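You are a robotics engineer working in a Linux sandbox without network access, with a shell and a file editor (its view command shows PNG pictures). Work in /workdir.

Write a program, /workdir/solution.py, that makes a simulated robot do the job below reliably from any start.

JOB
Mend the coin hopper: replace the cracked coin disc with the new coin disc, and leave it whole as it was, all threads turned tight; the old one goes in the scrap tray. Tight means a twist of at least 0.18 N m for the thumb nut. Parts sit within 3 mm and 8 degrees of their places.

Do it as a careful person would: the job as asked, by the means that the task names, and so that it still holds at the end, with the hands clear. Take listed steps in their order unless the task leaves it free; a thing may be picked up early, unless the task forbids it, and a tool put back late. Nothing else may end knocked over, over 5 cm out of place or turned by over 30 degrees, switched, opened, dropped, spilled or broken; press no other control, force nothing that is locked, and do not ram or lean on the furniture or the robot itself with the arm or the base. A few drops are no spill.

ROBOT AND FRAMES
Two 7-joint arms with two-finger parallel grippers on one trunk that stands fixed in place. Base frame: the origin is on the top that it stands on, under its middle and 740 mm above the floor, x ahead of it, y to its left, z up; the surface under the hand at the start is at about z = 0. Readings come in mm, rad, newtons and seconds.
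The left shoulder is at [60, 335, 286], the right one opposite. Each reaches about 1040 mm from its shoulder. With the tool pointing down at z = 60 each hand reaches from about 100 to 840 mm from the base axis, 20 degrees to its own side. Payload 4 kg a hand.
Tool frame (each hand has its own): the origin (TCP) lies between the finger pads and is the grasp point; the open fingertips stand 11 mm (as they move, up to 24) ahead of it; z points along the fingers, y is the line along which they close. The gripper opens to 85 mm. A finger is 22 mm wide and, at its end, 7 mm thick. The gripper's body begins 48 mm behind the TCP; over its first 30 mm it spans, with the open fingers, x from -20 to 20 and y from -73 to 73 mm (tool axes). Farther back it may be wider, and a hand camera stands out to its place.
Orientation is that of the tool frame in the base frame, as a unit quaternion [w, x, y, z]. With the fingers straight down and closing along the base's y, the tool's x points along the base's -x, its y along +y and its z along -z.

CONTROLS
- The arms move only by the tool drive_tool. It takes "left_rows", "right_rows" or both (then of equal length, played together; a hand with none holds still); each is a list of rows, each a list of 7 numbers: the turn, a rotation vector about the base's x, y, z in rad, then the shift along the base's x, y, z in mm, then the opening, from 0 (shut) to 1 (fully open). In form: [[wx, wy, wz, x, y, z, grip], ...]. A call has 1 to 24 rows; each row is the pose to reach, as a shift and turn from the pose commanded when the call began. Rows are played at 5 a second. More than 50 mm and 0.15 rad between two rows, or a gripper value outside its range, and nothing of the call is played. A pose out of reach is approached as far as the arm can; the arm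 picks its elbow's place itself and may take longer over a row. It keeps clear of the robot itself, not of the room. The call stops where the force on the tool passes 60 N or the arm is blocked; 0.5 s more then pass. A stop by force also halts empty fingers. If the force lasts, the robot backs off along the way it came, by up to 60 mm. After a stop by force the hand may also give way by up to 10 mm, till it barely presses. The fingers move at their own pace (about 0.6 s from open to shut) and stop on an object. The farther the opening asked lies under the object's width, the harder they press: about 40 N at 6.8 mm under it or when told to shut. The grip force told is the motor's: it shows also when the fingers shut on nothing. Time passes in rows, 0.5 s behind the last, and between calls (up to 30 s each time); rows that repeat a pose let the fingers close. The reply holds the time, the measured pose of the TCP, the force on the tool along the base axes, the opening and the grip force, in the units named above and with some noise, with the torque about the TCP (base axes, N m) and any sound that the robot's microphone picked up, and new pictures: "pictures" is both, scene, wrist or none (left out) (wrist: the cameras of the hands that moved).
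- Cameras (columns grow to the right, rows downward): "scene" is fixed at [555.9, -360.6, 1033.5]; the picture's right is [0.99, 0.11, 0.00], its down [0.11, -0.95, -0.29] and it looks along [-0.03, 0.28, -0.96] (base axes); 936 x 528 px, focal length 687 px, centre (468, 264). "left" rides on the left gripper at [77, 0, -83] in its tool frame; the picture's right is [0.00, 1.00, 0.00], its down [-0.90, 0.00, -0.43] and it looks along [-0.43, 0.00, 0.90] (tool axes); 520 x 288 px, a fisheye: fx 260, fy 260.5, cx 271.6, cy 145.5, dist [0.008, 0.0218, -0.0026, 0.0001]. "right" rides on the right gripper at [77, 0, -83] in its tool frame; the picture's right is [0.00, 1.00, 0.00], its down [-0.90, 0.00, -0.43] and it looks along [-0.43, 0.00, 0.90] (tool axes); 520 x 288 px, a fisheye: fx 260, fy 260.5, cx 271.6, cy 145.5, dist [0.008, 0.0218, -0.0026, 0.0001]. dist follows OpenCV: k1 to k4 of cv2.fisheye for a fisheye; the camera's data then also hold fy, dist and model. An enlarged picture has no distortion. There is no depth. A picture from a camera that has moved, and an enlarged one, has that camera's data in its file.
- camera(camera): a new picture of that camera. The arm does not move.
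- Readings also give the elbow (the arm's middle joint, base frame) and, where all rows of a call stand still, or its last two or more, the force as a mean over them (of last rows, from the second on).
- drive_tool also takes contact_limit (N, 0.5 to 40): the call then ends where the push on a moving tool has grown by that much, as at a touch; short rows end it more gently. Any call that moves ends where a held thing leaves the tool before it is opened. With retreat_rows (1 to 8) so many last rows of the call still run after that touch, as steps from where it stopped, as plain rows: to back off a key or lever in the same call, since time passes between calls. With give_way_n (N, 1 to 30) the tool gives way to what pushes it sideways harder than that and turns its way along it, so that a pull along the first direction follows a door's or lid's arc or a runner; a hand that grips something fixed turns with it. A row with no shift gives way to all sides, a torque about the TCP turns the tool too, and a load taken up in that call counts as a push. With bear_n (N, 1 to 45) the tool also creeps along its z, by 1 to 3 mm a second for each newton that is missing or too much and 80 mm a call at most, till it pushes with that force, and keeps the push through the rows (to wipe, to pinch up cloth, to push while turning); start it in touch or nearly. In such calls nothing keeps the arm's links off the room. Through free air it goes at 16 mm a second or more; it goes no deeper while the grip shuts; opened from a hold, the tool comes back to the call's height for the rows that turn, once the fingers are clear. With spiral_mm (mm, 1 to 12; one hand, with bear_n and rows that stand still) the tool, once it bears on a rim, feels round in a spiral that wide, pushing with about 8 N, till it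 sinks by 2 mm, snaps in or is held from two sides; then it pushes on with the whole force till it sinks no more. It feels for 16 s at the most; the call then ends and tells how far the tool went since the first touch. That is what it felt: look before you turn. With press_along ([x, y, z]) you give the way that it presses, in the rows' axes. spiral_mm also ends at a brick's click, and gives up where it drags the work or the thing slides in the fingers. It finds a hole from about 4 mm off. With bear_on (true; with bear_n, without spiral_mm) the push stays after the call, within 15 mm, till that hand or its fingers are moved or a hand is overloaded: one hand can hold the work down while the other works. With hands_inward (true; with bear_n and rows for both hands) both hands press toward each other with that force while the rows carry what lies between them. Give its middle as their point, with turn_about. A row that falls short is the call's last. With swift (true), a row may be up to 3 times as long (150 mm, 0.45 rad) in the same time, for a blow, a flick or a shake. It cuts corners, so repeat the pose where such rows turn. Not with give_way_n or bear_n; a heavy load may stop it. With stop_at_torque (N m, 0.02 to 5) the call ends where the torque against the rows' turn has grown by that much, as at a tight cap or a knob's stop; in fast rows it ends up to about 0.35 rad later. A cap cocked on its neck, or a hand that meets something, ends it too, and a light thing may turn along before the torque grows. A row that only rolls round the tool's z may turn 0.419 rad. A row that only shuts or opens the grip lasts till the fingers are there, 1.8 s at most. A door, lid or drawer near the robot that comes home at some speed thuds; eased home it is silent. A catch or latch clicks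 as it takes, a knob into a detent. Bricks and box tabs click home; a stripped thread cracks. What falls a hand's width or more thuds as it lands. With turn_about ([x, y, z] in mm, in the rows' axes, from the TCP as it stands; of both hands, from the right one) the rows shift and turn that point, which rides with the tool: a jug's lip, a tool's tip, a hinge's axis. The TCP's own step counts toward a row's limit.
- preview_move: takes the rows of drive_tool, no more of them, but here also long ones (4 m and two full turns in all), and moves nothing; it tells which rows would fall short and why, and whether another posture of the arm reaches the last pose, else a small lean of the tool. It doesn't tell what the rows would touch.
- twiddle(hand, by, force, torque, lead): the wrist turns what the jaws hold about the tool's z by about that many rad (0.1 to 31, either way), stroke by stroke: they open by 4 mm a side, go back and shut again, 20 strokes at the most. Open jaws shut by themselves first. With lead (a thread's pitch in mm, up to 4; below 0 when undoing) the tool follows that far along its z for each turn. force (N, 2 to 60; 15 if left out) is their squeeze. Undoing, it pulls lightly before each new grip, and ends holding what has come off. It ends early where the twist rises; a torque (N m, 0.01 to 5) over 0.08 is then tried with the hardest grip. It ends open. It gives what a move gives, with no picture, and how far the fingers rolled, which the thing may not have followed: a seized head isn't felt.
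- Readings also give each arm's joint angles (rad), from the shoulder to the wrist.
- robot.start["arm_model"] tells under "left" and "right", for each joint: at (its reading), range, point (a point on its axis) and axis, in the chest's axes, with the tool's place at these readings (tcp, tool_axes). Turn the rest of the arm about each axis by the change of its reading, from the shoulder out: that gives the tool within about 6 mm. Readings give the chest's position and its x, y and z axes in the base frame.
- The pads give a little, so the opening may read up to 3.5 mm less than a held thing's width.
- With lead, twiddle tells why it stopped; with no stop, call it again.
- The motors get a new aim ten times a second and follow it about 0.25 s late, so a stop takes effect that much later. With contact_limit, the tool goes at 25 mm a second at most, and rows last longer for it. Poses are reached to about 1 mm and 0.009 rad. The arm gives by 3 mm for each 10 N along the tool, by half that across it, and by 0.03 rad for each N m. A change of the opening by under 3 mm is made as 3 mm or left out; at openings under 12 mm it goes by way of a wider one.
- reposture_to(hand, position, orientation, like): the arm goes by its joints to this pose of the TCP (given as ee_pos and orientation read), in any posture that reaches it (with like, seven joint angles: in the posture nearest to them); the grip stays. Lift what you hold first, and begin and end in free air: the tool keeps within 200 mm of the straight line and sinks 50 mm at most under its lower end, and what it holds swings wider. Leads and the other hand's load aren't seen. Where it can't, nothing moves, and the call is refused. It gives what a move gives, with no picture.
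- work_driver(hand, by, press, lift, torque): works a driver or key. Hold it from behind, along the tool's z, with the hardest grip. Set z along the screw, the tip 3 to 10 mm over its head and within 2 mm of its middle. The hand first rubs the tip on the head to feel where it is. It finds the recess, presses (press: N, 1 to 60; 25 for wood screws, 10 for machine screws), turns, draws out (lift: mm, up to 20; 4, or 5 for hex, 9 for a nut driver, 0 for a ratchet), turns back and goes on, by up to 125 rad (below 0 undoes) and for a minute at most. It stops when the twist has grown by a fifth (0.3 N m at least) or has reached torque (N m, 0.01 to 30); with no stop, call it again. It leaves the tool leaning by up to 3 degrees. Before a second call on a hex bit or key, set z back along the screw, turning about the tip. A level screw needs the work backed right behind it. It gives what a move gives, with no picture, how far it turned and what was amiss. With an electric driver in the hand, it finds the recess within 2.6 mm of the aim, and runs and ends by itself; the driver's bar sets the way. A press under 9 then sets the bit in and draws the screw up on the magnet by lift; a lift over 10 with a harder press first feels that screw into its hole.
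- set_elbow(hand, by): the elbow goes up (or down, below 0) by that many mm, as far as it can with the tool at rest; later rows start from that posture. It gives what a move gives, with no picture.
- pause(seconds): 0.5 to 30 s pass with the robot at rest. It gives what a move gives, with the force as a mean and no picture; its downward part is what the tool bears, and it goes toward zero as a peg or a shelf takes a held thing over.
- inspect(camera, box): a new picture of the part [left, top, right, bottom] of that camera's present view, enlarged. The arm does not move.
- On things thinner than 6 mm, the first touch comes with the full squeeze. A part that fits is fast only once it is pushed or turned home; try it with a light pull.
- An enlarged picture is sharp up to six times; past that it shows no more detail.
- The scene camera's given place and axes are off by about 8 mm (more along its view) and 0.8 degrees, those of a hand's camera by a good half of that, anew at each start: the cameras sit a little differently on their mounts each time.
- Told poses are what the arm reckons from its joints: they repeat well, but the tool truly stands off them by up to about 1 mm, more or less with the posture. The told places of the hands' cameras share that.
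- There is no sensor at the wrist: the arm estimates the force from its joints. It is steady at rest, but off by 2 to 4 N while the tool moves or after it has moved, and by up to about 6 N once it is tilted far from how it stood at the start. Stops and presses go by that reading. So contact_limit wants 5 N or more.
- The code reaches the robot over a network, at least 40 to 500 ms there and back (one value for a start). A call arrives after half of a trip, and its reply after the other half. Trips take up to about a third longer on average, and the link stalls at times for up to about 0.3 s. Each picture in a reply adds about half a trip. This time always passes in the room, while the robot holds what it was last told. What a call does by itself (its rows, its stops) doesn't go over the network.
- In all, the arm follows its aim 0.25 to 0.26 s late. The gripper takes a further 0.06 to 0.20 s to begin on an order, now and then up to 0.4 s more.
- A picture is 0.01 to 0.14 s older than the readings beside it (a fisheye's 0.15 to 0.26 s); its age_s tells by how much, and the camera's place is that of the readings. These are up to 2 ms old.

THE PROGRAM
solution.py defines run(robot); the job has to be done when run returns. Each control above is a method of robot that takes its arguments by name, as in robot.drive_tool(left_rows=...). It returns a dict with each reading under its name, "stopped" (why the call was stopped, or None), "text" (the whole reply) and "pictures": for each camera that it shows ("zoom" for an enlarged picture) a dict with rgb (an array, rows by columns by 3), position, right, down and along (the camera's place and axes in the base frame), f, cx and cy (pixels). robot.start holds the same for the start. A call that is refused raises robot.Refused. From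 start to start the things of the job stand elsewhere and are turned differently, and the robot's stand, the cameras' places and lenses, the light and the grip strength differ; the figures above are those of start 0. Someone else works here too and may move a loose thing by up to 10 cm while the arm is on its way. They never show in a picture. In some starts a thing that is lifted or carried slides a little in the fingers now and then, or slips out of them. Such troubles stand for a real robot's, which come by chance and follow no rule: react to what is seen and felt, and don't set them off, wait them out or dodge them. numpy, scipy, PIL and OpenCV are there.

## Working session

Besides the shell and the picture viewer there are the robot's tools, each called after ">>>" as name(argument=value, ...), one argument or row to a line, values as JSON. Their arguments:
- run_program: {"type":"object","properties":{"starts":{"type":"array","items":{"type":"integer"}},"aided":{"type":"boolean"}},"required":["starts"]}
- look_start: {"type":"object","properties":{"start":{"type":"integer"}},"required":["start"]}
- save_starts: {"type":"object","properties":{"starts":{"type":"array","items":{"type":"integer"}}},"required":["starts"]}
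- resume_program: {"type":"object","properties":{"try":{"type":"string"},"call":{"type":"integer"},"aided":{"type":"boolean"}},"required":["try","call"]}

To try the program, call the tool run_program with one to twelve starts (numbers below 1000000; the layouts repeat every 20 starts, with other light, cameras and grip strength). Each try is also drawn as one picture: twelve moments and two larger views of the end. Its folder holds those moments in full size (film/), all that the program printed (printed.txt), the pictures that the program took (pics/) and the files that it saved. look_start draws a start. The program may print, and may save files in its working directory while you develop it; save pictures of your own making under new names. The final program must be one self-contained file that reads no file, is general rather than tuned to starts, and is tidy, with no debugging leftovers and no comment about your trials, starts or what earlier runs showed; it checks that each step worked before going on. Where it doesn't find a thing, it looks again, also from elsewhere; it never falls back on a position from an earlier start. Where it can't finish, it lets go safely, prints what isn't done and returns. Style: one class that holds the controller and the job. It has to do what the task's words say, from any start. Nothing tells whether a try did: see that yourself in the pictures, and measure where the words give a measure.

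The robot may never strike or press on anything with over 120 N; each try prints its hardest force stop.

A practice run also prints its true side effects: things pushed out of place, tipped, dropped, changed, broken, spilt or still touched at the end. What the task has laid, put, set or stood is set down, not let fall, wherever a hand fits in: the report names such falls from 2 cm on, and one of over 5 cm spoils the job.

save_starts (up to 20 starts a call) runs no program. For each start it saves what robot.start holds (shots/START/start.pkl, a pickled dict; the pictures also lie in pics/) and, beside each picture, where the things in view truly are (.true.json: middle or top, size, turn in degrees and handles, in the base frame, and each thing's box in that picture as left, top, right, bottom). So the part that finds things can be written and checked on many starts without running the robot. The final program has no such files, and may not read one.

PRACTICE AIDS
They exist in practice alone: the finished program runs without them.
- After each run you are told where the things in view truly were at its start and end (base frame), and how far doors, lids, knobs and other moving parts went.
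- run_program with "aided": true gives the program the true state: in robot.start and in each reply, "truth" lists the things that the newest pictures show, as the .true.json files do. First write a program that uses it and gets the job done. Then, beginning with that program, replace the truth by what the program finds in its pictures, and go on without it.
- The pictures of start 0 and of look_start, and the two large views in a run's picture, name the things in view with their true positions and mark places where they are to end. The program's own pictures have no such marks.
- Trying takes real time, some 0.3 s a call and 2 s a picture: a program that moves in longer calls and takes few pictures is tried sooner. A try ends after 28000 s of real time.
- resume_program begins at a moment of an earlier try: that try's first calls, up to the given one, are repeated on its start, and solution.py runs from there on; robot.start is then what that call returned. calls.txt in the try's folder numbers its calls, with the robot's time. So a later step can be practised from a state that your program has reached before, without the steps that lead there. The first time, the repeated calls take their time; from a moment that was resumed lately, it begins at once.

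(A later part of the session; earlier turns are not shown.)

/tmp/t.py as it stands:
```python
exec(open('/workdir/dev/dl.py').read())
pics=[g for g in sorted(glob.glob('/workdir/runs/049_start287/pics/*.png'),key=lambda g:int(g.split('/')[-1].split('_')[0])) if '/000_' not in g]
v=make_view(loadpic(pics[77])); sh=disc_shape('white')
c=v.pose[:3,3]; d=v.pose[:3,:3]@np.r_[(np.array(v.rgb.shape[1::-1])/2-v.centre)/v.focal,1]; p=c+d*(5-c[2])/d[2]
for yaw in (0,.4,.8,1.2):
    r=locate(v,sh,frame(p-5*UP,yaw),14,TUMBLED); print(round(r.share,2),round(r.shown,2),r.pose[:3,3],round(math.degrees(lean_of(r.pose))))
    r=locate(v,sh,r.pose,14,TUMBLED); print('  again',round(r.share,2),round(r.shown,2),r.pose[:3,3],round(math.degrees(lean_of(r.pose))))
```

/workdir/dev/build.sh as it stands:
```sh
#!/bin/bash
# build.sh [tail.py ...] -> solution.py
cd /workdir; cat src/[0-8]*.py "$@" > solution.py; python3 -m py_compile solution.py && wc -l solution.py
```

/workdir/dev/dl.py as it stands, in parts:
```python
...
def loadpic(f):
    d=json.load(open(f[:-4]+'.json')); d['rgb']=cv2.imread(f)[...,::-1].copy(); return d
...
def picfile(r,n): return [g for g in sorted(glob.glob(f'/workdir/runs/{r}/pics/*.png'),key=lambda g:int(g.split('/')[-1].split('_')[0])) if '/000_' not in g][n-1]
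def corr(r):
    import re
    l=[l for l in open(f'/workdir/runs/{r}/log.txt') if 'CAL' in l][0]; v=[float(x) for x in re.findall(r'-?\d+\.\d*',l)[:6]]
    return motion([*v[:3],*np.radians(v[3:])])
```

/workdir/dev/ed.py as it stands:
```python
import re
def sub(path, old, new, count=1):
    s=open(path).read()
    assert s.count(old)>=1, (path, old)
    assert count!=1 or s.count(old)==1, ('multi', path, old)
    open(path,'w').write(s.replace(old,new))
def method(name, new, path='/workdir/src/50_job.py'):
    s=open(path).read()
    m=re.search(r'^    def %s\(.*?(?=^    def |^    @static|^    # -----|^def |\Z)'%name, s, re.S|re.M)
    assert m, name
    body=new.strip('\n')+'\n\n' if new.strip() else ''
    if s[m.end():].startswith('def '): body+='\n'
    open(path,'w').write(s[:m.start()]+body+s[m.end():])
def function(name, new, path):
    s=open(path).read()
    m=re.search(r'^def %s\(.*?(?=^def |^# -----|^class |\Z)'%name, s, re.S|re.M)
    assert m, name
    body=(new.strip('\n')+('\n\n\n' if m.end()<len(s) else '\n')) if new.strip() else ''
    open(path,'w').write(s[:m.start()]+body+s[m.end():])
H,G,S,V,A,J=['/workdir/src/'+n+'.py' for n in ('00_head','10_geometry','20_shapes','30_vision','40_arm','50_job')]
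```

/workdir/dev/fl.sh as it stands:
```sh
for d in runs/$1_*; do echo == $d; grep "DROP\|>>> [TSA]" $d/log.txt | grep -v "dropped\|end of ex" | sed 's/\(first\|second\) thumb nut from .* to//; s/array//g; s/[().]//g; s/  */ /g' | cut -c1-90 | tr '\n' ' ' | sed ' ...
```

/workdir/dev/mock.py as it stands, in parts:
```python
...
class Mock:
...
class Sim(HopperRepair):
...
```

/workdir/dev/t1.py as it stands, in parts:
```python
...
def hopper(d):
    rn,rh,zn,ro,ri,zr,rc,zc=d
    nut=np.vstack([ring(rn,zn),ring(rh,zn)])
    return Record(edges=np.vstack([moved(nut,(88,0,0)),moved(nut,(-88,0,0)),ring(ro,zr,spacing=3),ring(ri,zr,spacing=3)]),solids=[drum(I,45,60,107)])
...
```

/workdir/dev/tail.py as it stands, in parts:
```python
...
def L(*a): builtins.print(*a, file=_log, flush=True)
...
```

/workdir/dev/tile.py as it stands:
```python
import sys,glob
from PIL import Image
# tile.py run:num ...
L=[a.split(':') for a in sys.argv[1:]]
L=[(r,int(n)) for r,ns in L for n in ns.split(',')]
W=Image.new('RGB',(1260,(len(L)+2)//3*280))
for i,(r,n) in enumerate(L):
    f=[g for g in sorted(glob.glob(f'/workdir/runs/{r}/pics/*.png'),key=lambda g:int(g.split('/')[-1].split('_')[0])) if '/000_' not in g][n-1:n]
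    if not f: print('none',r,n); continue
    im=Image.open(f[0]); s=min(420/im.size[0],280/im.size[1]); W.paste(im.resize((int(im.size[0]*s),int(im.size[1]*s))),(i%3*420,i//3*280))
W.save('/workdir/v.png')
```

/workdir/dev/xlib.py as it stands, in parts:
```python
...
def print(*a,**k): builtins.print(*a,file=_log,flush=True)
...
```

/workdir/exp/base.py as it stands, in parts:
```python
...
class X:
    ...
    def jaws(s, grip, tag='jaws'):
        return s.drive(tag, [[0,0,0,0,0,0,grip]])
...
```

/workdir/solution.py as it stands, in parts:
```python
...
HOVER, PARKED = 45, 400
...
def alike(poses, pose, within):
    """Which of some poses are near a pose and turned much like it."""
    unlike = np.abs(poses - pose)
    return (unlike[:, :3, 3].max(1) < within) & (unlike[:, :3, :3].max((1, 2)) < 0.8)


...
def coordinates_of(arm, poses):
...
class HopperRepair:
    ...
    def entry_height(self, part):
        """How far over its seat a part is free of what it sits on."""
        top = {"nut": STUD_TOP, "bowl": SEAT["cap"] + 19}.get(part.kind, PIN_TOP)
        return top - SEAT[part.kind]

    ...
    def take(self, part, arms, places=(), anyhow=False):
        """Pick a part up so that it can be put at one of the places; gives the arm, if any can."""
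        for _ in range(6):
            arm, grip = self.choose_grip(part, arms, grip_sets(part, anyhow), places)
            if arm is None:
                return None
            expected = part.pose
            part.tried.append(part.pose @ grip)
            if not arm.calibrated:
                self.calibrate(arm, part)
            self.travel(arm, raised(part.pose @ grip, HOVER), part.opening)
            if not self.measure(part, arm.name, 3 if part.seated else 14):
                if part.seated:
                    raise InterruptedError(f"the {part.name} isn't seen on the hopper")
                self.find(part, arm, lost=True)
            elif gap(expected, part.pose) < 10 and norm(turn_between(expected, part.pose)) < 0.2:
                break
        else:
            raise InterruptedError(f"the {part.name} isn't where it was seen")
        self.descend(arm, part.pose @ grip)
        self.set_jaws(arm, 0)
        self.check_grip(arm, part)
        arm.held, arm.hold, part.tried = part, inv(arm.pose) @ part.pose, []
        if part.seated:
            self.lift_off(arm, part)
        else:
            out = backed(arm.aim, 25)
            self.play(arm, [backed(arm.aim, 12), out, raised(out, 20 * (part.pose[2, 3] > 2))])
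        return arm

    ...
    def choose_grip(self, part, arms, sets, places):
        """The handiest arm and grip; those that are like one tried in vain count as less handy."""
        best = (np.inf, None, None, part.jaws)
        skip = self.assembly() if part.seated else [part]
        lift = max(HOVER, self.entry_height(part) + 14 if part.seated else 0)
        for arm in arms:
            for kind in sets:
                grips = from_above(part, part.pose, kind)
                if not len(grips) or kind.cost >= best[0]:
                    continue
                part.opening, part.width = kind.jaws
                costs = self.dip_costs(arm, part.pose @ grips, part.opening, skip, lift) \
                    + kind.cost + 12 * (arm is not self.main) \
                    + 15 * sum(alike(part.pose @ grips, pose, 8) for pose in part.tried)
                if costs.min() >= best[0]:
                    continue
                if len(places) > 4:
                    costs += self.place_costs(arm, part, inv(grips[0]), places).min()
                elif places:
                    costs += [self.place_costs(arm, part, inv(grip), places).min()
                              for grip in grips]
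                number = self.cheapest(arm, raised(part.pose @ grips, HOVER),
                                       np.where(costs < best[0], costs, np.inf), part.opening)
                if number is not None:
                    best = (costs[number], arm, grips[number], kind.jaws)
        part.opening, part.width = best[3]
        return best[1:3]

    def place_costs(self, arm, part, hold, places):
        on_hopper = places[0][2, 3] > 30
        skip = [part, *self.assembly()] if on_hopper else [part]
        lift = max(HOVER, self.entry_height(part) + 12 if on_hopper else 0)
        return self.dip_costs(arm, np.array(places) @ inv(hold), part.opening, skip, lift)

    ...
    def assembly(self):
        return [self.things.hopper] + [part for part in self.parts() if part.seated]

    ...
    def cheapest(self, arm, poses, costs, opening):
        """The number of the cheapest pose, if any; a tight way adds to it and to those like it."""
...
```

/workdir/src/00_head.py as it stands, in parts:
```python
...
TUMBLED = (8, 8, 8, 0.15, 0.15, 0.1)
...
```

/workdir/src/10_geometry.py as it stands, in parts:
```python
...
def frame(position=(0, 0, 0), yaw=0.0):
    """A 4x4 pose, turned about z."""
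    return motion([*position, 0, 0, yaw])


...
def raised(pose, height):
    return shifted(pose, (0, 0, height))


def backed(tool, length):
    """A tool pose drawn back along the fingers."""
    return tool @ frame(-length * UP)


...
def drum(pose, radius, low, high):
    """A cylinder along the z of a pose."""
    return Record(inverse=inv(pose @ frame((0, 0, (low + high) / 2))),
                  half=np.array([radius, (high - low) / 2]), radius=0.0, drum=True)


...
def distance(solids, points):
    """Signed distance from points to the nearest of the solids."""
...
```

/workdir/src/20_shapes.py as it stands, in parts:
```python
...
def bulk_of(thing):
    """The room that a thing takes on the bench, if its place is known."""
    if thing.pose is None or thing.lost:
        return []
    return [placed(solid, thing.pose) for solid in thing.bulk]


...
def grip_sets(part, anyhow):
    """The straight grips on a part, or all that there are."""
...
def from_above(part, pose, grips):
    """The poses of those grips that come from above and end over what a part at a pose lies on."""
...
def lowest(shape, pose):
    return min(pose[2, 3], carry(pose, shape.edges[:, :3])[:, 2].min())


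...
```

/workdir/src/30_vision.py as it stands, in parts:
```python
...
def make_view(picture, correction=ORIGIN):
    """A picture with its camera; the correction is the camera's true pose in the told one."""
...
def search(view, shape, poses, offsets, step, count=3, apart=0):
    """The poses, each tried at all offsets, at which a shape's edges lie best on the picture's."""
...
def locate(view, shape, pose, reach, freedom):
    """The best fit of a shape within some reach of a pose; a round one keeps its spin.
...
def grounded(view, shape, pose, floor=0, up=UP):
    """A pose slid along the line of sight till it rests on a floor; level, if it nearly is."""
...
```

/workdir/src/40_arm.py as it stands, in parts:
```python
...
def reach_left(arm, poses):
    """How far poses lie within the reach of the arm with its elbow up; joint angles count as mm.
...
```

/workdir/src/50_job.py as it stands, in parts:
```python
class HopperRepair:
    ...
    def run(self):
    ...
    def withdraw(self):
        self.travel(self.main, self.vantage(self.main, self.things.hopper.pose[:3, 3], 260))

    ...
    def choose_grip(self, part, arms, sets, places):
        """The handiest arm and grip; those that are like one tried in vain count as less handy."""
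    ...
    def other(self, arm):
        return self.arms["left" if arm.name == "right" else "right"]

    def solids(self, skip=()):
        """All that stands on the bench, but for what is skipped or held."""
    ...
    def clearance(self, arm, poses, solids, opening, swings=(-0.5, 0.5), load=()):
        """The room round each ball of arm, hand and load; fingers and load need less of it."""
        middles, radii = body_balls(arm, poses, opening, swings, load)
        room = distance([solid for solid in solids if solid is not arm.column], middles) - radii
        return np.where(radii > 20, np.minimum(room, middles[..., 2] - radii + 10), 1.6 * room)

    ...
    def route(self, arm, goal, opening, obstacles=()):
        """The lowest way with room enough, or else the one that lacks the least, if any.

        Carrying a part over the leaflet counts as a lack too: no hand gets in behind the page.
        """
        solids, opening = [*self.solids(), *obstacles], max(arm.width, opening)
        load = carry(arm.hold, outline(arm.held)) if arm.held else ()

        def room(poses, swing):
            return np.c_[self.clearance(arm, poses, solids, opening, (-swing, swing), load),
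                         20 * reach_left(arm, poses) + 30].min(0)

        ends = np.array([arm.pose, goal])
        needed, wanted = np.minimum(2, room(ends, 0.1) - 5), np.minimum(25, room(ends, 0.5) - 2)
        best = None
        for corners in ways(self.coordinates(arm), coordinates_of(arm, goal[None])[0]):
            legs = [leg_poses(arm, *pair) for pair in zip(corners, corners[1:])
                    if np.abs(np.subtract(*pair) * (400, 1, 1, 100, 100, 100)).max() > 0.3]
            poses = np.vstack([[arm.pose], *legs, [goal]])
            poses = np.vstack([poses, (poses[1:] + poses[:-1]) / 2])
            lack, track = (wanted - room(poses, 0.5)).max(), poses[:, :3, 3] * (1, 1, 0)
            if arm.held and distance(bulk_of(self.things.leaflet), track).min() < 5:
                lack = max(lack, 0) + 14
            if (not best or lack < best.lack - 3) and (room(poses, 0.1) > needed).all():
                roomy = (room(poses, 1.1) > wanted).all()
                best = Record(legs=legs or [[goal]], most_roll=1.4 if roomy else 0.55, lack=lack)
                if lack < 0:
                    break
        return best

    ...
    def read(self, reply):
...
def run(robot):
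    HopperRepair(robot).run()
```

View /workdir/v.png

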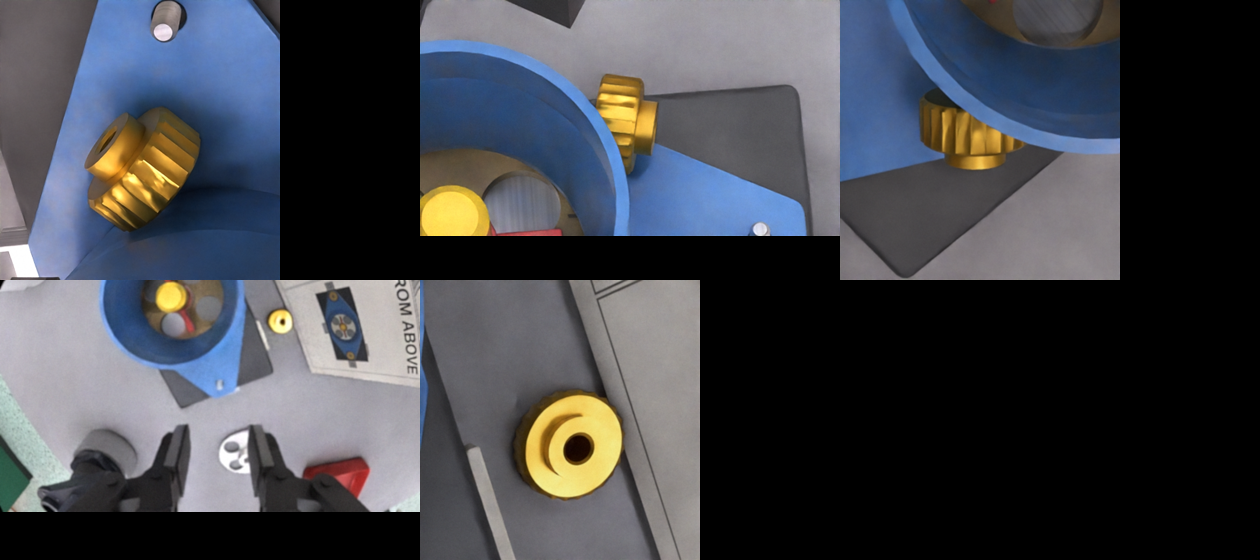

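```bash
cd /workdir && cat > dev/t_why.py <<'E'
__name__='x'
exec(open('/workdir/dev/mock.py').read())
import io,contextlib,re
class Stop(Exception): pass
for r,pic in [a.split(':') for a in sys.argv[1:]]:
    n=int(r.split('start')[1]); L=open(f'/workdir/runs/{r}/log.txt').read().split('\n')
    b=[y for x,y in zip(L,L[1:]) if x.endswith(f'pic {pic}')][0]; p=np.array(re.search(r'\[(.*?)\]',b)[1].split(),float)
    R=Mock(n); R.check=False; J=Sim(R)
    def mover(title):
        if title.startswith('take off the bowl'): raise Stop
    R.mover=mover
    with contextlib.redirect_stdout(io.StringIO()):
        try: J.run()
        except Stop: pass
    T=J.things; J.withdraw(); part=T.first_nut
    v=make_view(loadpic(picfile(r,int(pic))),corr(r)); f=locate(v,part.shape,frame(p-(0,0,8.5+8.5*(float(re.search(r'lean (\S+)',b)[1])>150))),14,TUMBLED)
    fl=lowest(part.shape,f.pose); part.pose=grounded(v,part.shape,f.pose,fl*(fl>8))
    Q=inv(T.hopper.pose)@part.pose
    arm,g=J.choose_grip(part,J.arms.values(),grip_sets(part,True),())
    print(r,round(f.share,2),Q[:3,3].round(),Q[:3,2],J.main.name,'->',arm and (arm.name,part.width,(part.pose@g)[:3,2]))
    if arm: continue
    rows=[]
    for arm in J.arms.values():
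        for k in grip_sets(part,True):
            G=from_above(part,part.pose,k)
            if not len(G): continue
            P=part.pose@G; S=(P,backed(P,32),raised(P,45))
            reach=np.min([reach_left(arm,x) for x in S],0); room=np.array([J.clearance(arm,x,J.solids([part]),k.jaws[0]) for x in S])
            for i in range(len(P)): rows.append((round(min(room[:,i].min(),reach[i]+2),1),arm.name[0],round(k.cost),'reach',round(reach[i]),'room',round(room[:,i].min(),1),*map(int,np.unravel_index(room[:,i].argmin(),room[:,i].shape)),(inv(T.hopper.pose)@P[i])[:3,2]))
    for x in sorted(rows,key=lambda x:-x[0])[:3]+sorted(rows,key=lambda x:-x[6])[:2]: print('   ',*x)
E
n=$(grep -B1 "SIGHT first.* 6[0-9]\.[0-9 ]\].*tilt 90" runs/057_start323/log.txt | grep -o "pic [0-9]*" | tail -1 | cut -c5-); echo $n; python3 dev/t_why.py 057_start322:77 057_start323:$n 057_start324:78 057_start326:25 056_start333:20 056_start322:36 056_start323:21
```

```text
49
057_start322 0.92 [-65. -18.  71.] [ 0.78  0.63 -0.  ] right -> None
    0.8 l 117 reach 75 room 0.8 0 1 [ 0.3   0.24 -0.92]
    0.8 l 117 reach 117 room 0.8 0 0 [ 0.3   0.24 -0.92]
    -0.7 l 600 reach 22 room -0.7 0 2 [ 0.16 -0.2  -0.97]
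    0.8 l 117 reach 75 room 0.8 0 1 [ 0.3   0.24 -0.92]
    0.8 l 117 reach 117 room 0.8 0 0 [ 0.3   0.24 -0.92]
057_start323 0.56 [62. 33. 64.] [0.   0.93 0.38] left -> ('left', 27, array([ 0.  ,  0.47, -0.88]))
057_start324 0.6 [-56. -33.  54.] [ 0.01 -0.94  0.34] left -> None
    -8.1 l 24 reach 97 room -8.1 0 1 [-0.    0.43 -0.9 ]
    -8.1 l 24 reach 21 room -8.1 0 0 [-0.    0.43 -0.9 ]
    -8.1 r 24 reach 6 room -8.1 0 1 [-0.    0.43 -0.9 ]
    -8.1 l 24 reach 97 room -8.1 0 1 [-0.    0.43 -0.9 ]
    -8.1 l 24 reach 21 room -8.1 0 0 [-0.    0.43 -0.9 ]
057_start326 0.81 [61. 86. 17.] [ 0.01  0.02 -1.  ] right -> None
    -1.2 l 296 reach 27 room -1.2 0 10 [ 0.01  0.02 -1.  ]
    -1.2 r 296 reach 79 room -1.2 0 10 [ 0.01  0.02 -1.  ]
    -4.9 l 252 reach 0 room -4.9 0 6 [-0.09 -0.2  -0.98]
    -1.2 l 296 reach 27 room -1.2 0 10 [ 0.01  0.02 -1.  ]
    -1.2 r 296 reach 79 room -1.2 0 10 [ 0.01  0.02 -1.  ]
056_start333 0.83 [62. 12. 71.] [-0.95 -0.22  0.2 ] left -> None
    0.2 l 74 reach -1 room 0.2 0 2 [-0.2  -0.05 -0.98]
    0.2 l 74 reach 140 room 0.2 0 3 [-0.2  -0.05 -0.98]
    0.2 r 74 reach 18 room 0.2 0 2 [-0.2  -0.05 -0.98]
    0.2 l 74 reach -1 room 0.2 0 2 [-0.2  -0.05 -0.98]
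    0.2 l 74 reach 140 room 0.2 0 3 [-0.2  -0.05 -0.98]
056_start322 0.85 [90. 34. 62.] [-0.01 -0.02 -1.  ] right -> ('right', 27, array([-0.17, -0.46, -0.87]))
056_start323 0.7 [-23. -66.  17.] [-0.    0.03 -1.  ] left -> ('left', 27, array([-0.05, -0.73, -0.69]))
```

```bash
cd /workdir && cat > /tmp/e.py <<'E'
exec(open('/workdir/dev/ed.py').read())
sub(J,'self.choose_grip(part, arms, grip_sets(part, anyhow), places)','self.choose_grip(part, arms, places, anyhow)')
method('choose_grip','''
    def choose_grip(self, part, arms, places, anyhow):
        """The handiest arm and grip; those that are like one tried in vain count as less handy.

        The hand's balls are a little too large, so as a last resort they may overlap something.
        """
        best = (np.inf, None, None, part.jaws)
        skip, least = self.assembly() if part.seated else [part], -4 if anyhow else 2
        lift = max(HOVER, self.entry_height(part) + 14 if part.seated else 0)
        for arm in arms:
            for kind in grip_sets(part, anyhow):
                grips = from_above(part, part.pose, kind)
                if not len(grips) or kind.cost >= best[0]:
                    continue
                part.opening, part.width = kind.jaws
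                costs = self.dip_costs(arm, part.pose @ grips, part.opening, skip, lift, least) \\
                    + kind.cost + 12 * (arm is not self.main) \\
                    + 15 * sum(alike(part.pose @ grips, pose, 8) for pose in part.tried)
                if costs.min() >= best[0]:
                    continue
                if len(places) > 4:
                    costs += self.place_costs(arm, part, inv(grips[0]), places).min()
                elif places:
                    costs += [self.place_costs(arm, part, inv(grip), places).min()
                              for grip in grips]
                number = self.cheapest(arm, raised(part.pose @ grips, HOVER),
                                       np.where(costs < best[0], costs, np.inf), part.opening)
                if number is not None:
                    best = (costs[number], arm, grips[number], kind.jaws)
        part.opening, part.width = best[3]
        return best[1:3]
''')
method('dip_costs','''
    def dip_costs(self, arm, poses, opening, skip, lift, least=2):
        """The cost of coming to each of some poses, straight down or along the fingers."""
        return np.max([self.costs(arm, each, opening, skip=skip, least=least)
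                       for each in (poses, backed(poses, 32), raised(poses, lift))], axis=0)
''')
method('costs','''
    def costs(self, arm, poses, opening=36, swings=(-0.5, 0.5), skip=(), least=2):
        """How awkward poses are: cramped, near the end of the reach or far rolled."""
        reach = reach_left(arm, poses)
        costs = np.full(len(poses), np.inf)
        if (reach > 0).any():
            poses = poses[reach > 0]
            room = self.clearance(arm, poses, self.solids(skip), opening, swings).min(1)
            cramped = (np.maximum(0, 45 - room) / 9) ** 2 + 300 * np.maximum(0, 2 - room)
            rolls = coordinates_of(arm, poses)[:, 3]
            costs[reach > 0] = np.where(room > least, cramped, np.inf) \\
                + (np.maximum(0, 45 - reach[reach > 0]) / 18) ** 2 + (rolls / 2) ** 2
        return costs
''')
for f in ('dev/t_top.py','dev/t_grips.py','dev/t_why.py'): sub(f,'grip_sets(part,True),())','(),True)')
E
python3 /tmp/e.py; bash dev/build.sh; awk 'length>100' solution.py; python3 dev/t_why.py 057_start322:77 057_start326:25 056_start333:20 ; for t in t_top t_grips; do for r in "range(60,70)" "range(70,80)"; do OMP_NUM_THREADS=1 python3 dev/$t.py "$r" & done; wait; done; bash dev/build.sh dev/tail.py dev/flange.py
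```

```text
1924 solution.py
057_start322 0.92 [-65. -18.  71.] [ 0.78  0.63 -0.  ] right -> ('left', 27, array([ 0.3 ,  0.24, -0.92]))
057_start326 0.81 [61. 86. 17.] [ 0.01  0.02 -1.  ] right -> ('right', 27, array([ 0.02, -0.01, -1.  ]))
056_start333 0.83 [62. 12. 71.] [-0.95 -0.22  0.2 ] left -> ('left', 27, array([-0.05,  0.2 , -0.98]))
{(58, 0): (20, 20), (46, 0): (20, 20), (58, 1): (20, 20), (46, 1): (20, 20), (58, 2): (20, 20), (46, 2): (20, 20)}
{(58, 0): (20, 20), (46, 0): (20, 20), (58, 1): (18, 20), (46, 1): (20, 20), (58, 2): (20, 20), (46, 2): (20, 20)} 13:58/1[-58,-12]a94 17:58/1[-51,-29]a114
{0: (60, 60), 1: (59, 60), 2: (59, 60)} 13n1[2,-73]hopp4 13n2[32,-70]hopp1
{0: (59, 60), 1: (55, 60), 2: (60, 60)} 1n1[-21,-70]hopp1 2c1[52,-66]hopp0 3n1[-87,-70]hopp1 5n1[13,-69]hopp0 7n0[17,-70]hopp1 7n1[-60,-86]hopp17
2021 solution.py
```

>>> run_program(
  starts=[322,323,324,326,333],
  aided=true,
)

```text
start 322: the program ran to its end; ended at 1077 s after 451 calls; force stops 0; side effects: none; picture: runs/058_start322/film.png
truly, at the start (base frame, mm): coin disc middle [562.0, -153.0, 10.0], turned 57.0 degrees; stirrer middle [400.0, -20.0, 72.0], turned 0.0 degrees; hopper bowl middle [400.0, -20.0, 81.0], turned 0.0 degrees; spindle cap middle [400.0, -20.0, 89.0], turned 0.0 degrees; thumb nut middle [312.0, -20.0, 67.0], turned 0.0 degrees; thumb nut middle [488.0, -20.0, 67.0], turned 0.0 degrees; cracked coin disc middle [400.0, -20.0, 56.0], turned 0.0 degrees; scrap top [779.0, 41.0, 4.0], turned 25.0 degrees; coin hopper leaflet middle [418.0, 174.0, 133.0], turned -4.0 degrees
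truly, at the end (base frame, mm): coin disc middle [562.0, -153.0, 10.0], turned 57.0 degrees; stirrer middle [400.0, -20.0, 72.0], turned 0.0 degrees; hopper bowl middle [401.0, -19.0, 81.0], turned 0.0 degrees; spindle cap middle [400.0, -20.0, 89.0], turned 0.0 degrees; thumb nut middle [208.0, 5.0, 9.0], turned 7.0 degrees; thumb nut middle [616.0, -43.0, 9.0], turned 15.0 degrees; cracked coin disc middle [400.0, -20.0, 56.0], turned 0.0 degrees; scrap top [779.0, 41.0, 4.0], turned 25.0 degrees; coin hopper leaflet middle [418.0, 174.0, 133.0], turned -4.0 degrees
Trouble: dropped.
Trouble: the first thumb nut slipped out of the fingers.
Trouble: dropped.
Trouble: the fingers aren't on the first thumb nut as they should be.
Trouble: the first thumb nut slipped out of the fingers.
Trouble: dropped.
Trouble: dropped.
Trouble: dropped.
Stopped: end of exercise. Not done: take off the second thumb nut; take off the bowl; take off the spindle cap; take off the stirrer; lay the cracked disc in the scrap tray; fit the new coin disc; fit the stirrer; fit the spindle cap; fit the bowl; fit the first thumb nut; fit the second thumb nut; clear the hands
t 1077 calls 451 pics 96 cpu 208 main right

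start 323: the program ran to its end; ended at 696 s after 334 calls; force stops 0; side effects: none; picture: runs/058_start323/film.png
truly, at the start (base frame, mm): coin disc middle [430.0, -99.0, 10.0], turned -29.0 degrees; stirrer middle [600.0, 20.0, 72.0], turned 180.0 degrees; hopper bowl middle [600.0, 20.0, 81.0], turned 180.0 degrees; spindle cap middle [600.0, 20.0, 89.0], turned 180.0 degrees; thumb nut middle [688.0, 20.0, 67.0], turned 180.0 degrees; thumb nut middle [512.0, 20.0, 67.0], turned 180.0 degrees; cracked coin disc middle [600.0, 20.0, 56.0], turned 180.0 degrees; scrap top [255.0, 64.0, 4.0], turned 168.0 degrees; scrap tray middle [255.0, 64.0, 18.0], turned 168.0 degrees; coin hopper leaflet middle [711.0, -293.0, 133.0], turned 175.0 degrees
truly, at the end (base frame, mm): coin disc middle [430.0, -99.0, 10.0], turned -29.0 degrees; stirrer middle [600.0, 20.0, 72.0], turned 180.0 degrees; hopper bowl middle [600.0, 19.0, 81.0], turned -180.0 degrees; spindle cap middle [600.0, 20.0, 89.0], turned 180.0 degrees; thumb nut middle [650.0, 220.0, 13.0], turned 2.0 degrees; thumb nut middle [385.0, 20.0, 9.0], turned 172.0 degrees; cracked coin disc middle [600.0, 20.0, 56.0], turned 180.0 degrees; scrap top [255.0, 64.0, 4.0], turned 168.0 degrees; coin hopper leaflet middle [711.0, -293.0, 133.0], turned 175.0 degrees; scrap tray middle [255.0, 64.0, 18.0], turned 168.0 degrees
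Trouble: dropped.
Trouble: the first thumb nut slipped out of the fingers.
Trouble: dropped.
Trouble: dropped.
Trouble: dropped.
Trouble: dropped.
Trouble: dropped.
Stopped: end of exercise. Not done: take off the second thumb nut; take off the bowl; take off the spindle cap; take off the stirrer; lay the cracked disc in the scrap tray; fit the new coin disc; fit the stirrer; fit the spindle cap; fit the bowl; fit the first thumb nut; fit the second thumb nut; clear the hands
t 696 calls 334 pics 76 cpu 139 main left

start 324: the program ran to its end; ended at 252 s after 121 calls; force stops 0; side effects: none; picture: runs/058_start324/film.png
truly, at the start (base frame, mm): coin disc middle [492.0, -174.0, 10.0], turned 172.0 degrees; stirrer middle [400.0, -20.0, 72.0], turned 0.0 degrees; hopper bowl middle [400.0, -20.0, 81.0], turned 0.0 degrees; spindle cap middle [400.0, -20.0, 89.0], turned 0.0 degrees; thumb nut middle [312.0, -20.0, 67.0], turned 0.0 degrees; thumb nut middle [488.0, -20.0, 67.0], turned 0.0 degrees; cracked coin disc middle [400.0, -20.0, 56.0], turned 0.0 degrees; scrap top [675.0, 91.0, 4.0], turned 0.0 degrees; coin hopper leaflet middle [289.0, 172.0, 133.0], turned -1.0 degrees; scrap tray middle [675.0, 91.0, 18.0], turned 0.0 degrees
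truly, at the end (base frame, mm): coin disc middle [492.0, -174.0, 10.0], turned 172.0 degrees; stirrer middle [400.0, -20.0, 72.0], turned 0.0 degrees; hopper bowl middle [400.0, -20.0, 81.0], turned 0.0 degrees; spindle cap middle [400.0, -20.0, 89.0], turned 0.0 degrees; thumb nut middle [312.0, -20.0, 67.0], turned 0.0 degrees; thumb nut middle [421.0, 60.0, 13.0], turned -131.0 degrees; cracked coin disc middle [400.0, -20.0, 56.0], turned 0.0 degrees; scrap top [675.0, 91.0, 4.0], turned 0.0 degrees; coin hopper leaflet middle [289.0, 173.0, 133.0], turned -1.0 degrees; scrap tray middle [675.0, 91.0, 18.0], turned 0.0 degrees
Trouble: dropped.
Trouble: dropped.
Stopped: the first thumb nut is out of reach. Not done: take off the first thumb nut; take off the second thumb nut; take off the bowl; take off the spindle cap; take off the stirrer; lay the cracked disc in the scrap tray; fit the new coin disc; fit the stirrer; fit the spindle cap; fit the bowl; fit the first thumb nut; fit the second thumb nut; clear the hands
t 252 calls 121 pics 29 cpu 49 main right

start 326: the program ran to its end; ended at 856 s after 460 calls; force stops 0; side effects: none; picture: runs/058_start326/film.png
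truly, at the start (base frame, mm): coin disc middle [214.0, -79.0, 10.0], turned 80.0 degrees; stirrer middle [230.0, 150.0, 72.0], turned -90.0 degrees; hopper bowl middle [230.0, 150.0, 81.0], turned -90.0 degrees; spindle cap middle [230.0, 150.0, 89.0], turned -90.0 degrees; thumb nut middle [230.0, 238.0, 67.0], turned -90.0 degrees; thumb nut middle [230.0, 62.0, 67.0], turned -90.0 degrees; cracked coin disc middle [230.0, 150.0, 56.0], turned -90.0 degrees; scrap top [335.0, -232.0, 4.0], turned -107.0 degrees; coin hopper leaflet middle [417.0, 228.0, 133.0], turned -86.0 degrees; scrap tray middle [335.0, -232.0, 18.0], turned -107.0 degrees
truly, at the end (base frame, mm): coin disc middle [214.0, -79.0, 10.0], turned 80.0 degrees; stirrer middle [230.0, 150.0, 72.0], turned -90.0 degrees; hopper bowl middle [230.0, 149.0, 81.0], turned -90.0 degrees; spindle cap middle [230.0, 150.0, 89.0], turned -90.0 degrees; thumb nut middle [471.0, -136.0, 9.0], turned 47.0 degrees; thumb nut middle [327.0, -90.0, 9.0], turned -98.0 degrees; cracked coin disc middle [230.0, 150.0, 56.0], turned -90.0 degrees; scrap top [335.0, -232.0, 4.0], turned -107.0 degrees; coin hopper leaflet middle [418.0, 228.0, 133.0], turned -86.0 degrees
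Trouble: dropped.
Trouble: dropped.
Trouble: dropped.
Trouble: dropped.
Trouble: dropped.
Trouble: there is no clear way for the arm.
Stopped: end of exercise. Not done: take off the second thumb nut; take off the bowl; take off the spindle cap; take off the stirrer; lay the cracked disc in the scrap tray; fit the new coin disc; fit the stirrer; fit the spindle cap; fit the bowl; fit the first thumb nut; fit the second thumb nut; clear the hands
t 856 calls 460 pics 82 cpu 167 main right

start 333: the program ran to its end; ended at 639 s after 346 calls; force stops 0; side effects: none; picture: runs/058_start333/film.png
truly, at the start (base frame, mm): coin disc middle [211.0, -268.0, 10.0], turned 58.0 degrees; stirrer middle [180.0, 0.0, 72.0], turned -90.0 degrees; hopper bowl middle [180.0, 0.0, 81.0], turned -90.0 degrees; spindle cap middle [180.0, 0.0, 89.0], turned -90.0 degrees; thumb nut middle [180.0, 88.0, 67.0], turned -90.0 degrees; thumb nut middle [180.0, -88.0, 67.0], turned -90.0 degrees; cracked coin disc middle [180.0, 0.0, 56.0], turned -90.0 degrees; scrap top [19.0, -157.0, 4.0], turned 71.0 degrees; coin hopper leaflet middle [468.0, 68.0, 133.0], turned -82.0 degrees
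truly, at the end (base frame, mm): coin disc middle [211.0, -268.0, 10.0], turned 58.0 degrees; stirrer middle [180.0, 0.0, 72.0], turned -91.0 degrees; hopper bowl middle [181.0, -1.0, 81.0], turned -90.0 degrees; spindle cap middle [180.0, 0.0, 89.0], turned -90.0 degrees; thumb nut middle [204.0, -14.0, 61.0], turned 31.0 degrees; thumb nut middle [276.0, -168.0, 9.0], turned -54.0 degrees; cracked coin disc middle [180.0, 0.0, 56.0], turned -90.0 degrees; scrap top [14.0, -165.0, 4.0], turned 69.0 degrees; scrap tray middle [14.0, -165.0, 18.0], turned 69.0 degrees; coin hopper leaflet middle [468.0, 68.0, 133.0], turned -82.0 degrees
Trouble: dropped.
Trouble: dropped.
Trouble: dropped.
Trouble: dropped.
Trouble: the second thumb nut slipped out of the fingers.
Stopped: the second thumb nut is out of reach. Not done: take off the second thumb nut; take off the bowl; take off the spindle cap; take off the stirrer; lay the cracked disc in the scrap tray; fit the new coin disc; fit the stirrer; fit the spindle cap; fit the bowl; fit the first thumb nut; fit the second thumb nut; clear the hands
t 639 calls 346 pics 60 cpu 123 main left
```

```bash
cd /workdir && bash dev/fl.sh 058; python3 dev/t_why.py 058_start324:29; grep -B8 "slipped" runs/058_start333/log.txt | cut -c1-150;  grep -B3 "no clear way" runs/058_start326/log.txt | cut -c1-150; python3 dev/tile.py 058_start324:28,29 058_start333:60
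```

```text
== runs/058_start322

 [[-88, 0, 67], 0, [ 65, -19, 67], 0] >>> AFTER [217 -24 0] 0 >>> Trouble: the first thumb nut slipped out of the fingers >>> AFTER [210 -1 14] 90 
 [[-88, 0, 67], 0, [62, -0, 71], 90] >>> Trouble: the fingers aren't on the first thumb nut as they should be >>> Trouble: the first thumb nut slipped out of the fingers >>> AFTER [ 264 -144 14] 88 
 [[ -84, -105, 9], 0, [216, -23, 9], 0] >>> AFTER [-191 25 0] 0 
 [[-70, -8, 67], 0, [216, -23, 9], 0] >>> AFTER [-192 25 0] 0 
 [[-70, 5, 67], 0, [216, -23, 9], 0] >>> AFTER [-192 25 0] 0 
== runs/058_start323

 [[-88, -1, 67], 0, [ 104, -141, 9], 180] >>> AFTER [ 96 -168 13] 90 >>> Trouble: the first thumb nut slipped out of the fingers 
 [[-88, -1, 67], 0, [ 72, -15, 67], 0] >>> AFTER [216 1 0] 0 
 [[-88, -1, 67], 0, [68, 21, 67], 0] >>> AFTER [215 0 0] 0 
 [[-122, -81, 9], 0, [215, 0, 9], 0] >>> AFTER [-122 -81 -0] 0 
 [[-64, -23, 67], 0, [215, 0, 9], 0] >>> AFTER [ -49 -192 0] 0 
 [[-241, -168, 13], 90, [215, 0, 9], 0] >>> AFTER [ -50 -192 14] 90 
== runs/058_start324

 [[-87, 2, 67], 0, [63, 24, 67], 0] >>> AFTER [193 -47 0] 0 
 [[-87, 2, 67], 0, [23, 81, 13], 90] >>> AFTER [15 85 13] 90 >>> Stopped: the first thumb nut is out of reach Not done: take off the first thumb nut; t 
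== runs/058_start326

 [[-87, 0, 67], 0, [70, 81, 9], 180] >>> AFTER [287 289 16] 180 
 [[-87, 0, 67], 0, [ 72, -17, 67], 0] >>> AFTER [239 96 0] 0 
 [[-87, 0, 67], 0, [70, -0, 67], 0] >>> AFTER [240 97 0] 0 
 [[-47, 72, 9], 0, [241, 96, 9], 0] >>> AFTER [-48 72 0] 0 
 [[-64, 11, 67], 0, [241, 96, 9], 0] >>> AFTER [287 241 0] 0 >>> Trouble: there is no clear way for the arm >>> AFTER [287 241 0] 0 
== runs/058_start333

 [[-87, -0, 67], 0, [68, 11, 67], 0] >>> AFTER [169 97 0] 0 
 [[-87, -0, 67], 0, [ 74, -110, 9], 0] >>> AFTER [ 73 -110 0] 0 
 [[-87, -0, 67], 0, [77, 12, 67], 0] >>> AFTER [169 96 0] 0 
 [[-67, -6, 67], 0, [169, 95, 9], 0] >>> Trouble: the second thumb nut slipped out of the fingers >>> AFTER [13 29 56] 41 >>> Stopped: the second thumb nut is out of reach Not done: take off the second thumb nut; 
058_start324 0.9 [13. 84. 13.] [ 0.76 -0.65 -0.01] left -> ('left', 29, array([-0.17, -0.19, -0.97]))
328 inspect {'camera': 'left', 'box': [217, 100, 322, 200]} measure/sight/zoom pic 54
   SIGHT second thumb nut share 0.94/0.62 cpu 6.1 [173.6  68.1  57. ] 111.5 lean 0.9 err [-0.5  0.2 -1.5] yaw 0.0 tilt 0
329 600s l take/descend/slide 2  [173.4  68.8 113.2] r2.85 l0.01 sw0.08 j1.4,0.3,0.3 e [0.4 0.  0.4] F [-0.4, -0.5, 2.4] Tz 0.19 w 34.9 g 0.2 
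330 602s l descend/lower/slide 8 {'contact_limit': 8} [173.2  68.6  84.6] r2.85 l0.02 sw0.08 j1.4,0.4,0.2 e [-0.1  0.1 -0.2] F [-0.2, -1.3, 3.2] Tz 0.
331 603s l take_off/take/set_jaws 1  [173.2  68.6  84.8] r2.85 l0.02 sw0.08 j1.4,0.4,0.2 e [-0.1  0.1 -0. ] F [-0.4, -1.3, 3.5] Tz 0.09 w 27.2 g 31.2 
332 605s l one/take_off/take 3  [173.5  68.6 130.6] r2.85 l0.01 sw0.07 j1.4,0.2,0.3 e [ 0.5 -0.1  0.8] F [1.2, 0.8, -0.9] Tz -0.03 w 27.2 g 31.0 
333 610s l travel/take_route/follow 1  [173.5  68.9 165.8] r2.85 l0.02 sw0.04 j1.4,0.1,0.3 e [0.  0.3 0.8] F [0.2, 0.0, -1.3] Tz 0.08 w 27.2 g 31.0 
334 612s l travel/take_route/follow 5  [229.7 -49.9 164.4] r2.21 l0.01 sw0.07 j1.3,0.4,0.2 e [ 0.2  0.6 -0.6] F [-1.3, 0.2, 0.3] Tz -0.03 w 0.0 g 24.9
>>> Trouble: the second thumb nut slipped out of the fingers.
445 832s r descend/lower/slide 7 {'contact_limit': 8} [ 472.2 -135.7   28. ] r0.01 l0.00 sw-0.15 j0.6,0.7,0.2 e [0.1 0.1 0.2] F [-3.6, 0.6, 0.0] Tz 0.
446 832s r fetch/take/set_jaws 1  [ 472.2 -135.7   27.9] r0.01 l0.00 sw-0.15 j0.6,0.7,0.2 e [0.1 0.1 0.1] F [-3.9, 0.5, 0.0] Tz 0.04 w 28.1 g 42.1 
447 834s r one/fetch/take 3  [ 471.9 -136.1   52.8] r0.01 l0.00 sw-0.15 j0.6,0.7,0.3 e [-0.2 -0.3 -0. ] F [-4.7, 0.6, -1.4] Tz -0.05 w 28.1 g 41.6 
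>>> Trouble: there is no clear way for the arm.
```

View /workdir/v.png

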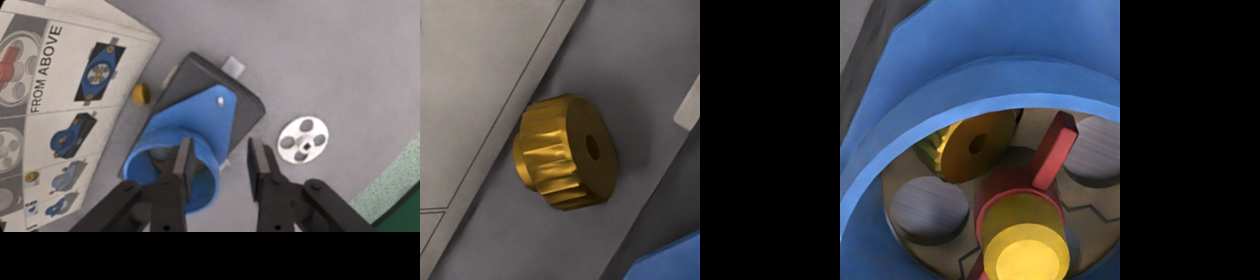

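```bash
cd /workdir && cat dev/t_track.py; cat dev/mockall.sh
```

```text
import sys
__name__='x'
exec(open('/workdir/dev/mock.py').read())
import io,contextlib
class M2(Mock):
    def drive_tool(s,**k):
        n0=len(s.trace); A=s.A['left' if k.get('left_rows') else 'right']; h=A.held
        r=super().drive_tool(**k)
        if h and A.held==h: s.carried+= [(h,t[2]) for t in s.trace[n0:]]
        else: s.carried.append(None)
        return r
for n in [int(a) for a in sys.argv[1:] if a.isdigit()]:
    R=M2(n); R.carried=[]; R.check=False; J=Sim(R); out=io.StringIO()
    W0={k:v.copy() for k,v in R.W.items()}
    with contextlib.redirect_stdout(out): J.run()
    foot=[block(R.W['leaflet'],(-212,30,0),(212,195,1000))]
    res={}; tot=0
    for a,b in zip(R.carried,R.carried[1:]):
        if a and b:
            d=distance(foot,b[1]); L=norm(a[1]-b[1]); tot+=L
            e=res.setdefault(b[0],[1e3,0]); e[0]=min(e[0],d); e[1]+=L*(d<60)
    print(n,J.main.name,'carry',round(tot),'t',round(R.t),{k:(round(float(v[0])),round(v[1])) for k,v in res.items() if v[1]>0},[l for l in out.getvalue().split('\n') if l and not l.startswith('Done') and 'mended' not in l],flush=True)
    pickle.dump((W0,R.carried,J.main.name),open(f'/tmp/track_{n%20}.pkl','wb'))
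cd /workdir; B=${B:-0}
(timeout 570 python3 dev/mock.py $(seq $B $((B+9))) "$@" > /tmp/a.txt &  timeout 570 python3 dev/mock.py $(seq $((B+10)) $((B+19))) "$@" > /tmp/b.txt; wait); cat /tmp/a.txt /tmp/b.txt | grep -v "is mended" | uniq | cut -c1-240
```

```bash
cd /workdir && sed "s/foot=\[block.*/foot=[drum(R.W['hopper'],1,0,1000)]/; s/if a and b:/if a and b and 'nut' in b[0]:/" dev/t_track.py > dev/t_track2.py; (python3 dev/t_track2.py $(seq 60 69) > /tmp/a.txt & python3 dev/t_track2.py $(seq 70 79) > /tmp/b.txt; wait); cat /tmp/a.txt /tmp/b.txt
```

```text
60 right carry 1126 t 658 {} []
61 right carry 1155 t 671 {} []
62 right carry 1001 t 671 {} []
63 left carry 1169 t 642 {} []
64 right carry 1014 t 686 {} []
65 right carry 1263 t 666 {} []
66 right carry 2027 t 856 {'second thumb nut': (40, 237)} []
67 left carry 1110 t 903 {} []
68 right carry 1030 t 680 {} []
69 right carry 1516 t 707 {'second thumb nut': (17, 253)} []
70 right carry 1108 t 680 {} []
71 left carry 985 t 674 {} []
72 right carry 1108 t 682 {} []
73 left carry 1795 t 969 {} []
74 right carry 1138 t 704 {} []
75 left carry 1105 t 714 {} []
76 right carry 1071 t 673 {} []
77 right carry 1086 t 670 {} []
78 right carry 1126 t 659 {} []
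79 right carry 1324 t 860 {} []
```

```bash
cd /workdir && cat > /tmp/e.py <<'E'
exec(open('/workdir/dev/ed.py').read())
sub(J,'''        Carrying a part over the leaflet counts as a lack too: no hand gets in behind the page.
        """
''','''        Carrying a part over the leaflet or the fitted bowl counts as a lack too: no hand gets in
        behind the one or down into the other.
        """
        things = self.things
        traps = bulk_of(things.leaflet) + ([drum(things.bowl.pose, 55, -60, 0)]
                                           if things.bowl.seated else [])
''')
sub(J,'distance(bulk_of(self.things.leaflet), track).min() < 5','distance(traps, track).min() < 5')
E
cp src/50_job.py /tmp/50.py; python3 /tmp/e.py; (python3 dev/t_track2.py 66 69 73 > /tmp/a.txt & python3 dev/t_track.py 66 69 73 > /tmp/b.txt; wait); cat /tmp/a.txt /tmp/b.txt
```

```text
66 right carry 1103 t 887 {} []
69 right carry 1731 t 700 {'second thumb nut': (45, 109)} []
73 left carry 1795 t 969 {} []
66 right carry 6383 t 887 {'bowl': (46, 242), 'stirrer': (56, 54), 'cracked coin disc': (36, 103)} []
69 right carry 5906 t 700 {'second thumb nut': (36, 241), 'stirrer': (58, 67)} []
73 left carry 4683 t 969 {'second thumb nut': (28, 271)} []
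```

```bash
cd /workdir && cp /tmp/50.py src/50_job.py && bash dev/build.sh && B=60 bash dev/mockall.sh | cut -c1-150; python3 -m pyflakes solution.py 2>&1 | head; diff <(cat src_bak_051/*.py) solution.py | grep -c '^[<>]'
```

```text
1924 solution.py
== 60 right [27.0, 13.4] t 658 cpu 11 reach 16 parks ['[446. 257.]']
== 61 right [12.8, 12.6] t 671 cpu 10 leaf(38,129,r,10,0.2) reach 8 parks ['[452. 296.]']
== 62 right [15.7, 13.0] t 671 cpu 11 reach 16 parks ['[446. 257.]']
== 63 left [8.1, inf] t 642 cpu 10 leaf(31,1,r,5,0.1) reach 8 parks ['[ 454. -335.]']
== 64 right [18.5, 13.1] t 686 cpu 10 reach 21 parks ['[446. 257.]']
== 65 right [27.1, 12.9] t 666 cpu 10 reach 16 parks ['[446. 257.]'] view scrap tray 0.44
      down right cracked coin disc [828. 148.] 40
== 66 right [inf, 12.7] t 856 cpu 13 leaf(25,183,r,10,-0.1) reach 11 parks ['[ 88. 728.]']
== 67 left [17.9, 25.8] t 903 cpu 12 leaf(36,240,l,7,-0.0) reach (-32, 1, 'right') parks ['[  88. -728.]', '[  88. -728.]']
== 68 right [13.0, 6.2] t 680 cpu 10 reach 33 parks ['[446. 257.]']
== 69 right [14.2, 7.6] t 707 cpu 11 trunk(31,173,r,12,-0.1) leaf(26,125,r,10,-0.1) reach 7 parks ['[ 88. 728.]']
== 70 right [19.8, 6.1] t 680 cpu 10 reach 28 parks ['[446. 257.]']
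== 71 left [12.8, 12.8] t 674 cpu 10 reach 9 parks ['[ 406. -524.]']
== 72 right [12.8, 6.7] t 682 cpu 10 reach 16 parks ['[452. 296.]']
== 73 left [21.3, 32.9] t 969 cpu 15 trunk(29,282,l,4,0.2) leaf(14,461,l,10,-0.0) reach -1 parks ['[  88. -728.]'] roll 3.09 right call 1 roll 3.06 ri
== 74 right [19.8, 6.0] t 704 cpu 10 reach 36 parks ['[446. 257.]']
== 75 left [13.2, 15.8] t 714 cpu 10 trunk(37,166,l,6,0.1) reach -1 parks ['[ 436. -219.]']
== 76 right [12.9, 12.9] t 673 cpu 9 reach 9 parks ['[446. 257.]']
== 77 right [13.1, 12.8] t 670 cpu 10 reach 9 parks ['[446. 257.]']
== 78 right [19.8, 18.6] t 659 cpu 10 leaf(31,122,l,4,0.0) reach 1 parks ['[446. 257.]', '[454. 335.]']
== 79 right [inf, 27.6] t 860 cpu 11 trunk(25,229,r,0,-0.2) reach 30 parks ['[ 88. 728.]']
python3.13: No module named pyflakes
195
```

```bash
cd /workdir && B=60 bash dev/mockall.sh -m | grep -v "moved\|down" | cut -c1-110
```

```text
== 60 right [27.0, 13.4] t 711 cpu 15 reach 6 parks ['[446. 257.]']
== 61 right [12.8, 12.6] t 677 cpu 12 leaf(38,129,r,10,0.2) reach 1 parks ['[452. 296.]'] view new coin disc 0
== 62 right [15.7, 13.0] t 676 cpu 11 reach 16 parks ['[446. 257.]']
== 63 left [8.1, inf] t 654 cpu 12 leaf(31,1,r,5,0.1) reach 8 parks ['[ 454. -335.]'] view stirrer 0.36
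== 64 right [18.5, 13.1] t 695 cpu 10 reach 21 parks ['[446. 257.]']
== 65 right [27.1, 12.9] t 689 cpu 12 reach 8 parks ['[446. 257.]'] view scrap tray 0.32 view first thumb nut 
== 66 right [inf, 12.7] t 854 cpu 14 leaf(15,247,r,8,0.1) reach 11 parks ['[ 88. 728.]']
== 67 left [17.9, 25.8] t 930 cpu 13 leaf(36,240,l,7,-0.0) reach (-32, 1, 'right') parks ['[  88. -728.]', '[ 
== 68 right [13.0, 6.2] t 702 cpu 14 reach 14 parks ['[446. 257.]'] view bowl 0.47
== 69 right [14.2, 7.6] t 711 cpu 11 trunk(31,173,r,12,-0.1) leaf(26,125,r,10,-0.1) reach 7 parks ['[ 88. 728.
== 70 right [19.8, 6.1] t 716 cpu 15 trunk(29,194,r,9,-0.1) leaf(37,200,r,10,-0.1) arm(36,199,r,17,-0.1) reach
== 71 left [12.8, 12.8] t 689 cpu 13 trunk(17,183,l,12,0.2) reach 9 parks ['[ 406. -524.]'] view first thumb n
== 72 right [12.8, 6.7] t 684 cpu 11 trunk(33,181,r,12,-0.0) reach 16 parks ['[452. 296.]'] view stirrer 0.35
== 73 left [21.3, 32.9] t 993 cpu 18 leaf(14,472,l,10,0.1) reach -1 parks ['[  88. -728.]'] roll 3.09 right ca
== 74 right [19.8, 6.0] t 704 cpu 10 reach 36 parks ['[446. 257.]']
== 75 left [13.2, 15.8] t 730 cpu 13 trunk(37,176,l,6,0.1) leaf(27,247,l,7,-0.1) reach -1 parks ['[ 436. -219.
== 76 right [12.9, 12.9] t 676 cpu 10 reach 9 parks ['[446. 257.]']
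== 77 right [13.1, 12.8] t 674 cpu 10 reach 9 parks ['[446. 257.]']
== 78 right [19.8, 18.6] t 665 cpu 13 leaf(31,122,l,4,0.0) reach 1 parks ['[446. 257.]', '[454. 335.]']
== 79 right [inf, 27.6] t 873 cpu 13 trunk(25,229,r,0,-0.2) reach 30 parks ['[ 88. 728.]']
```

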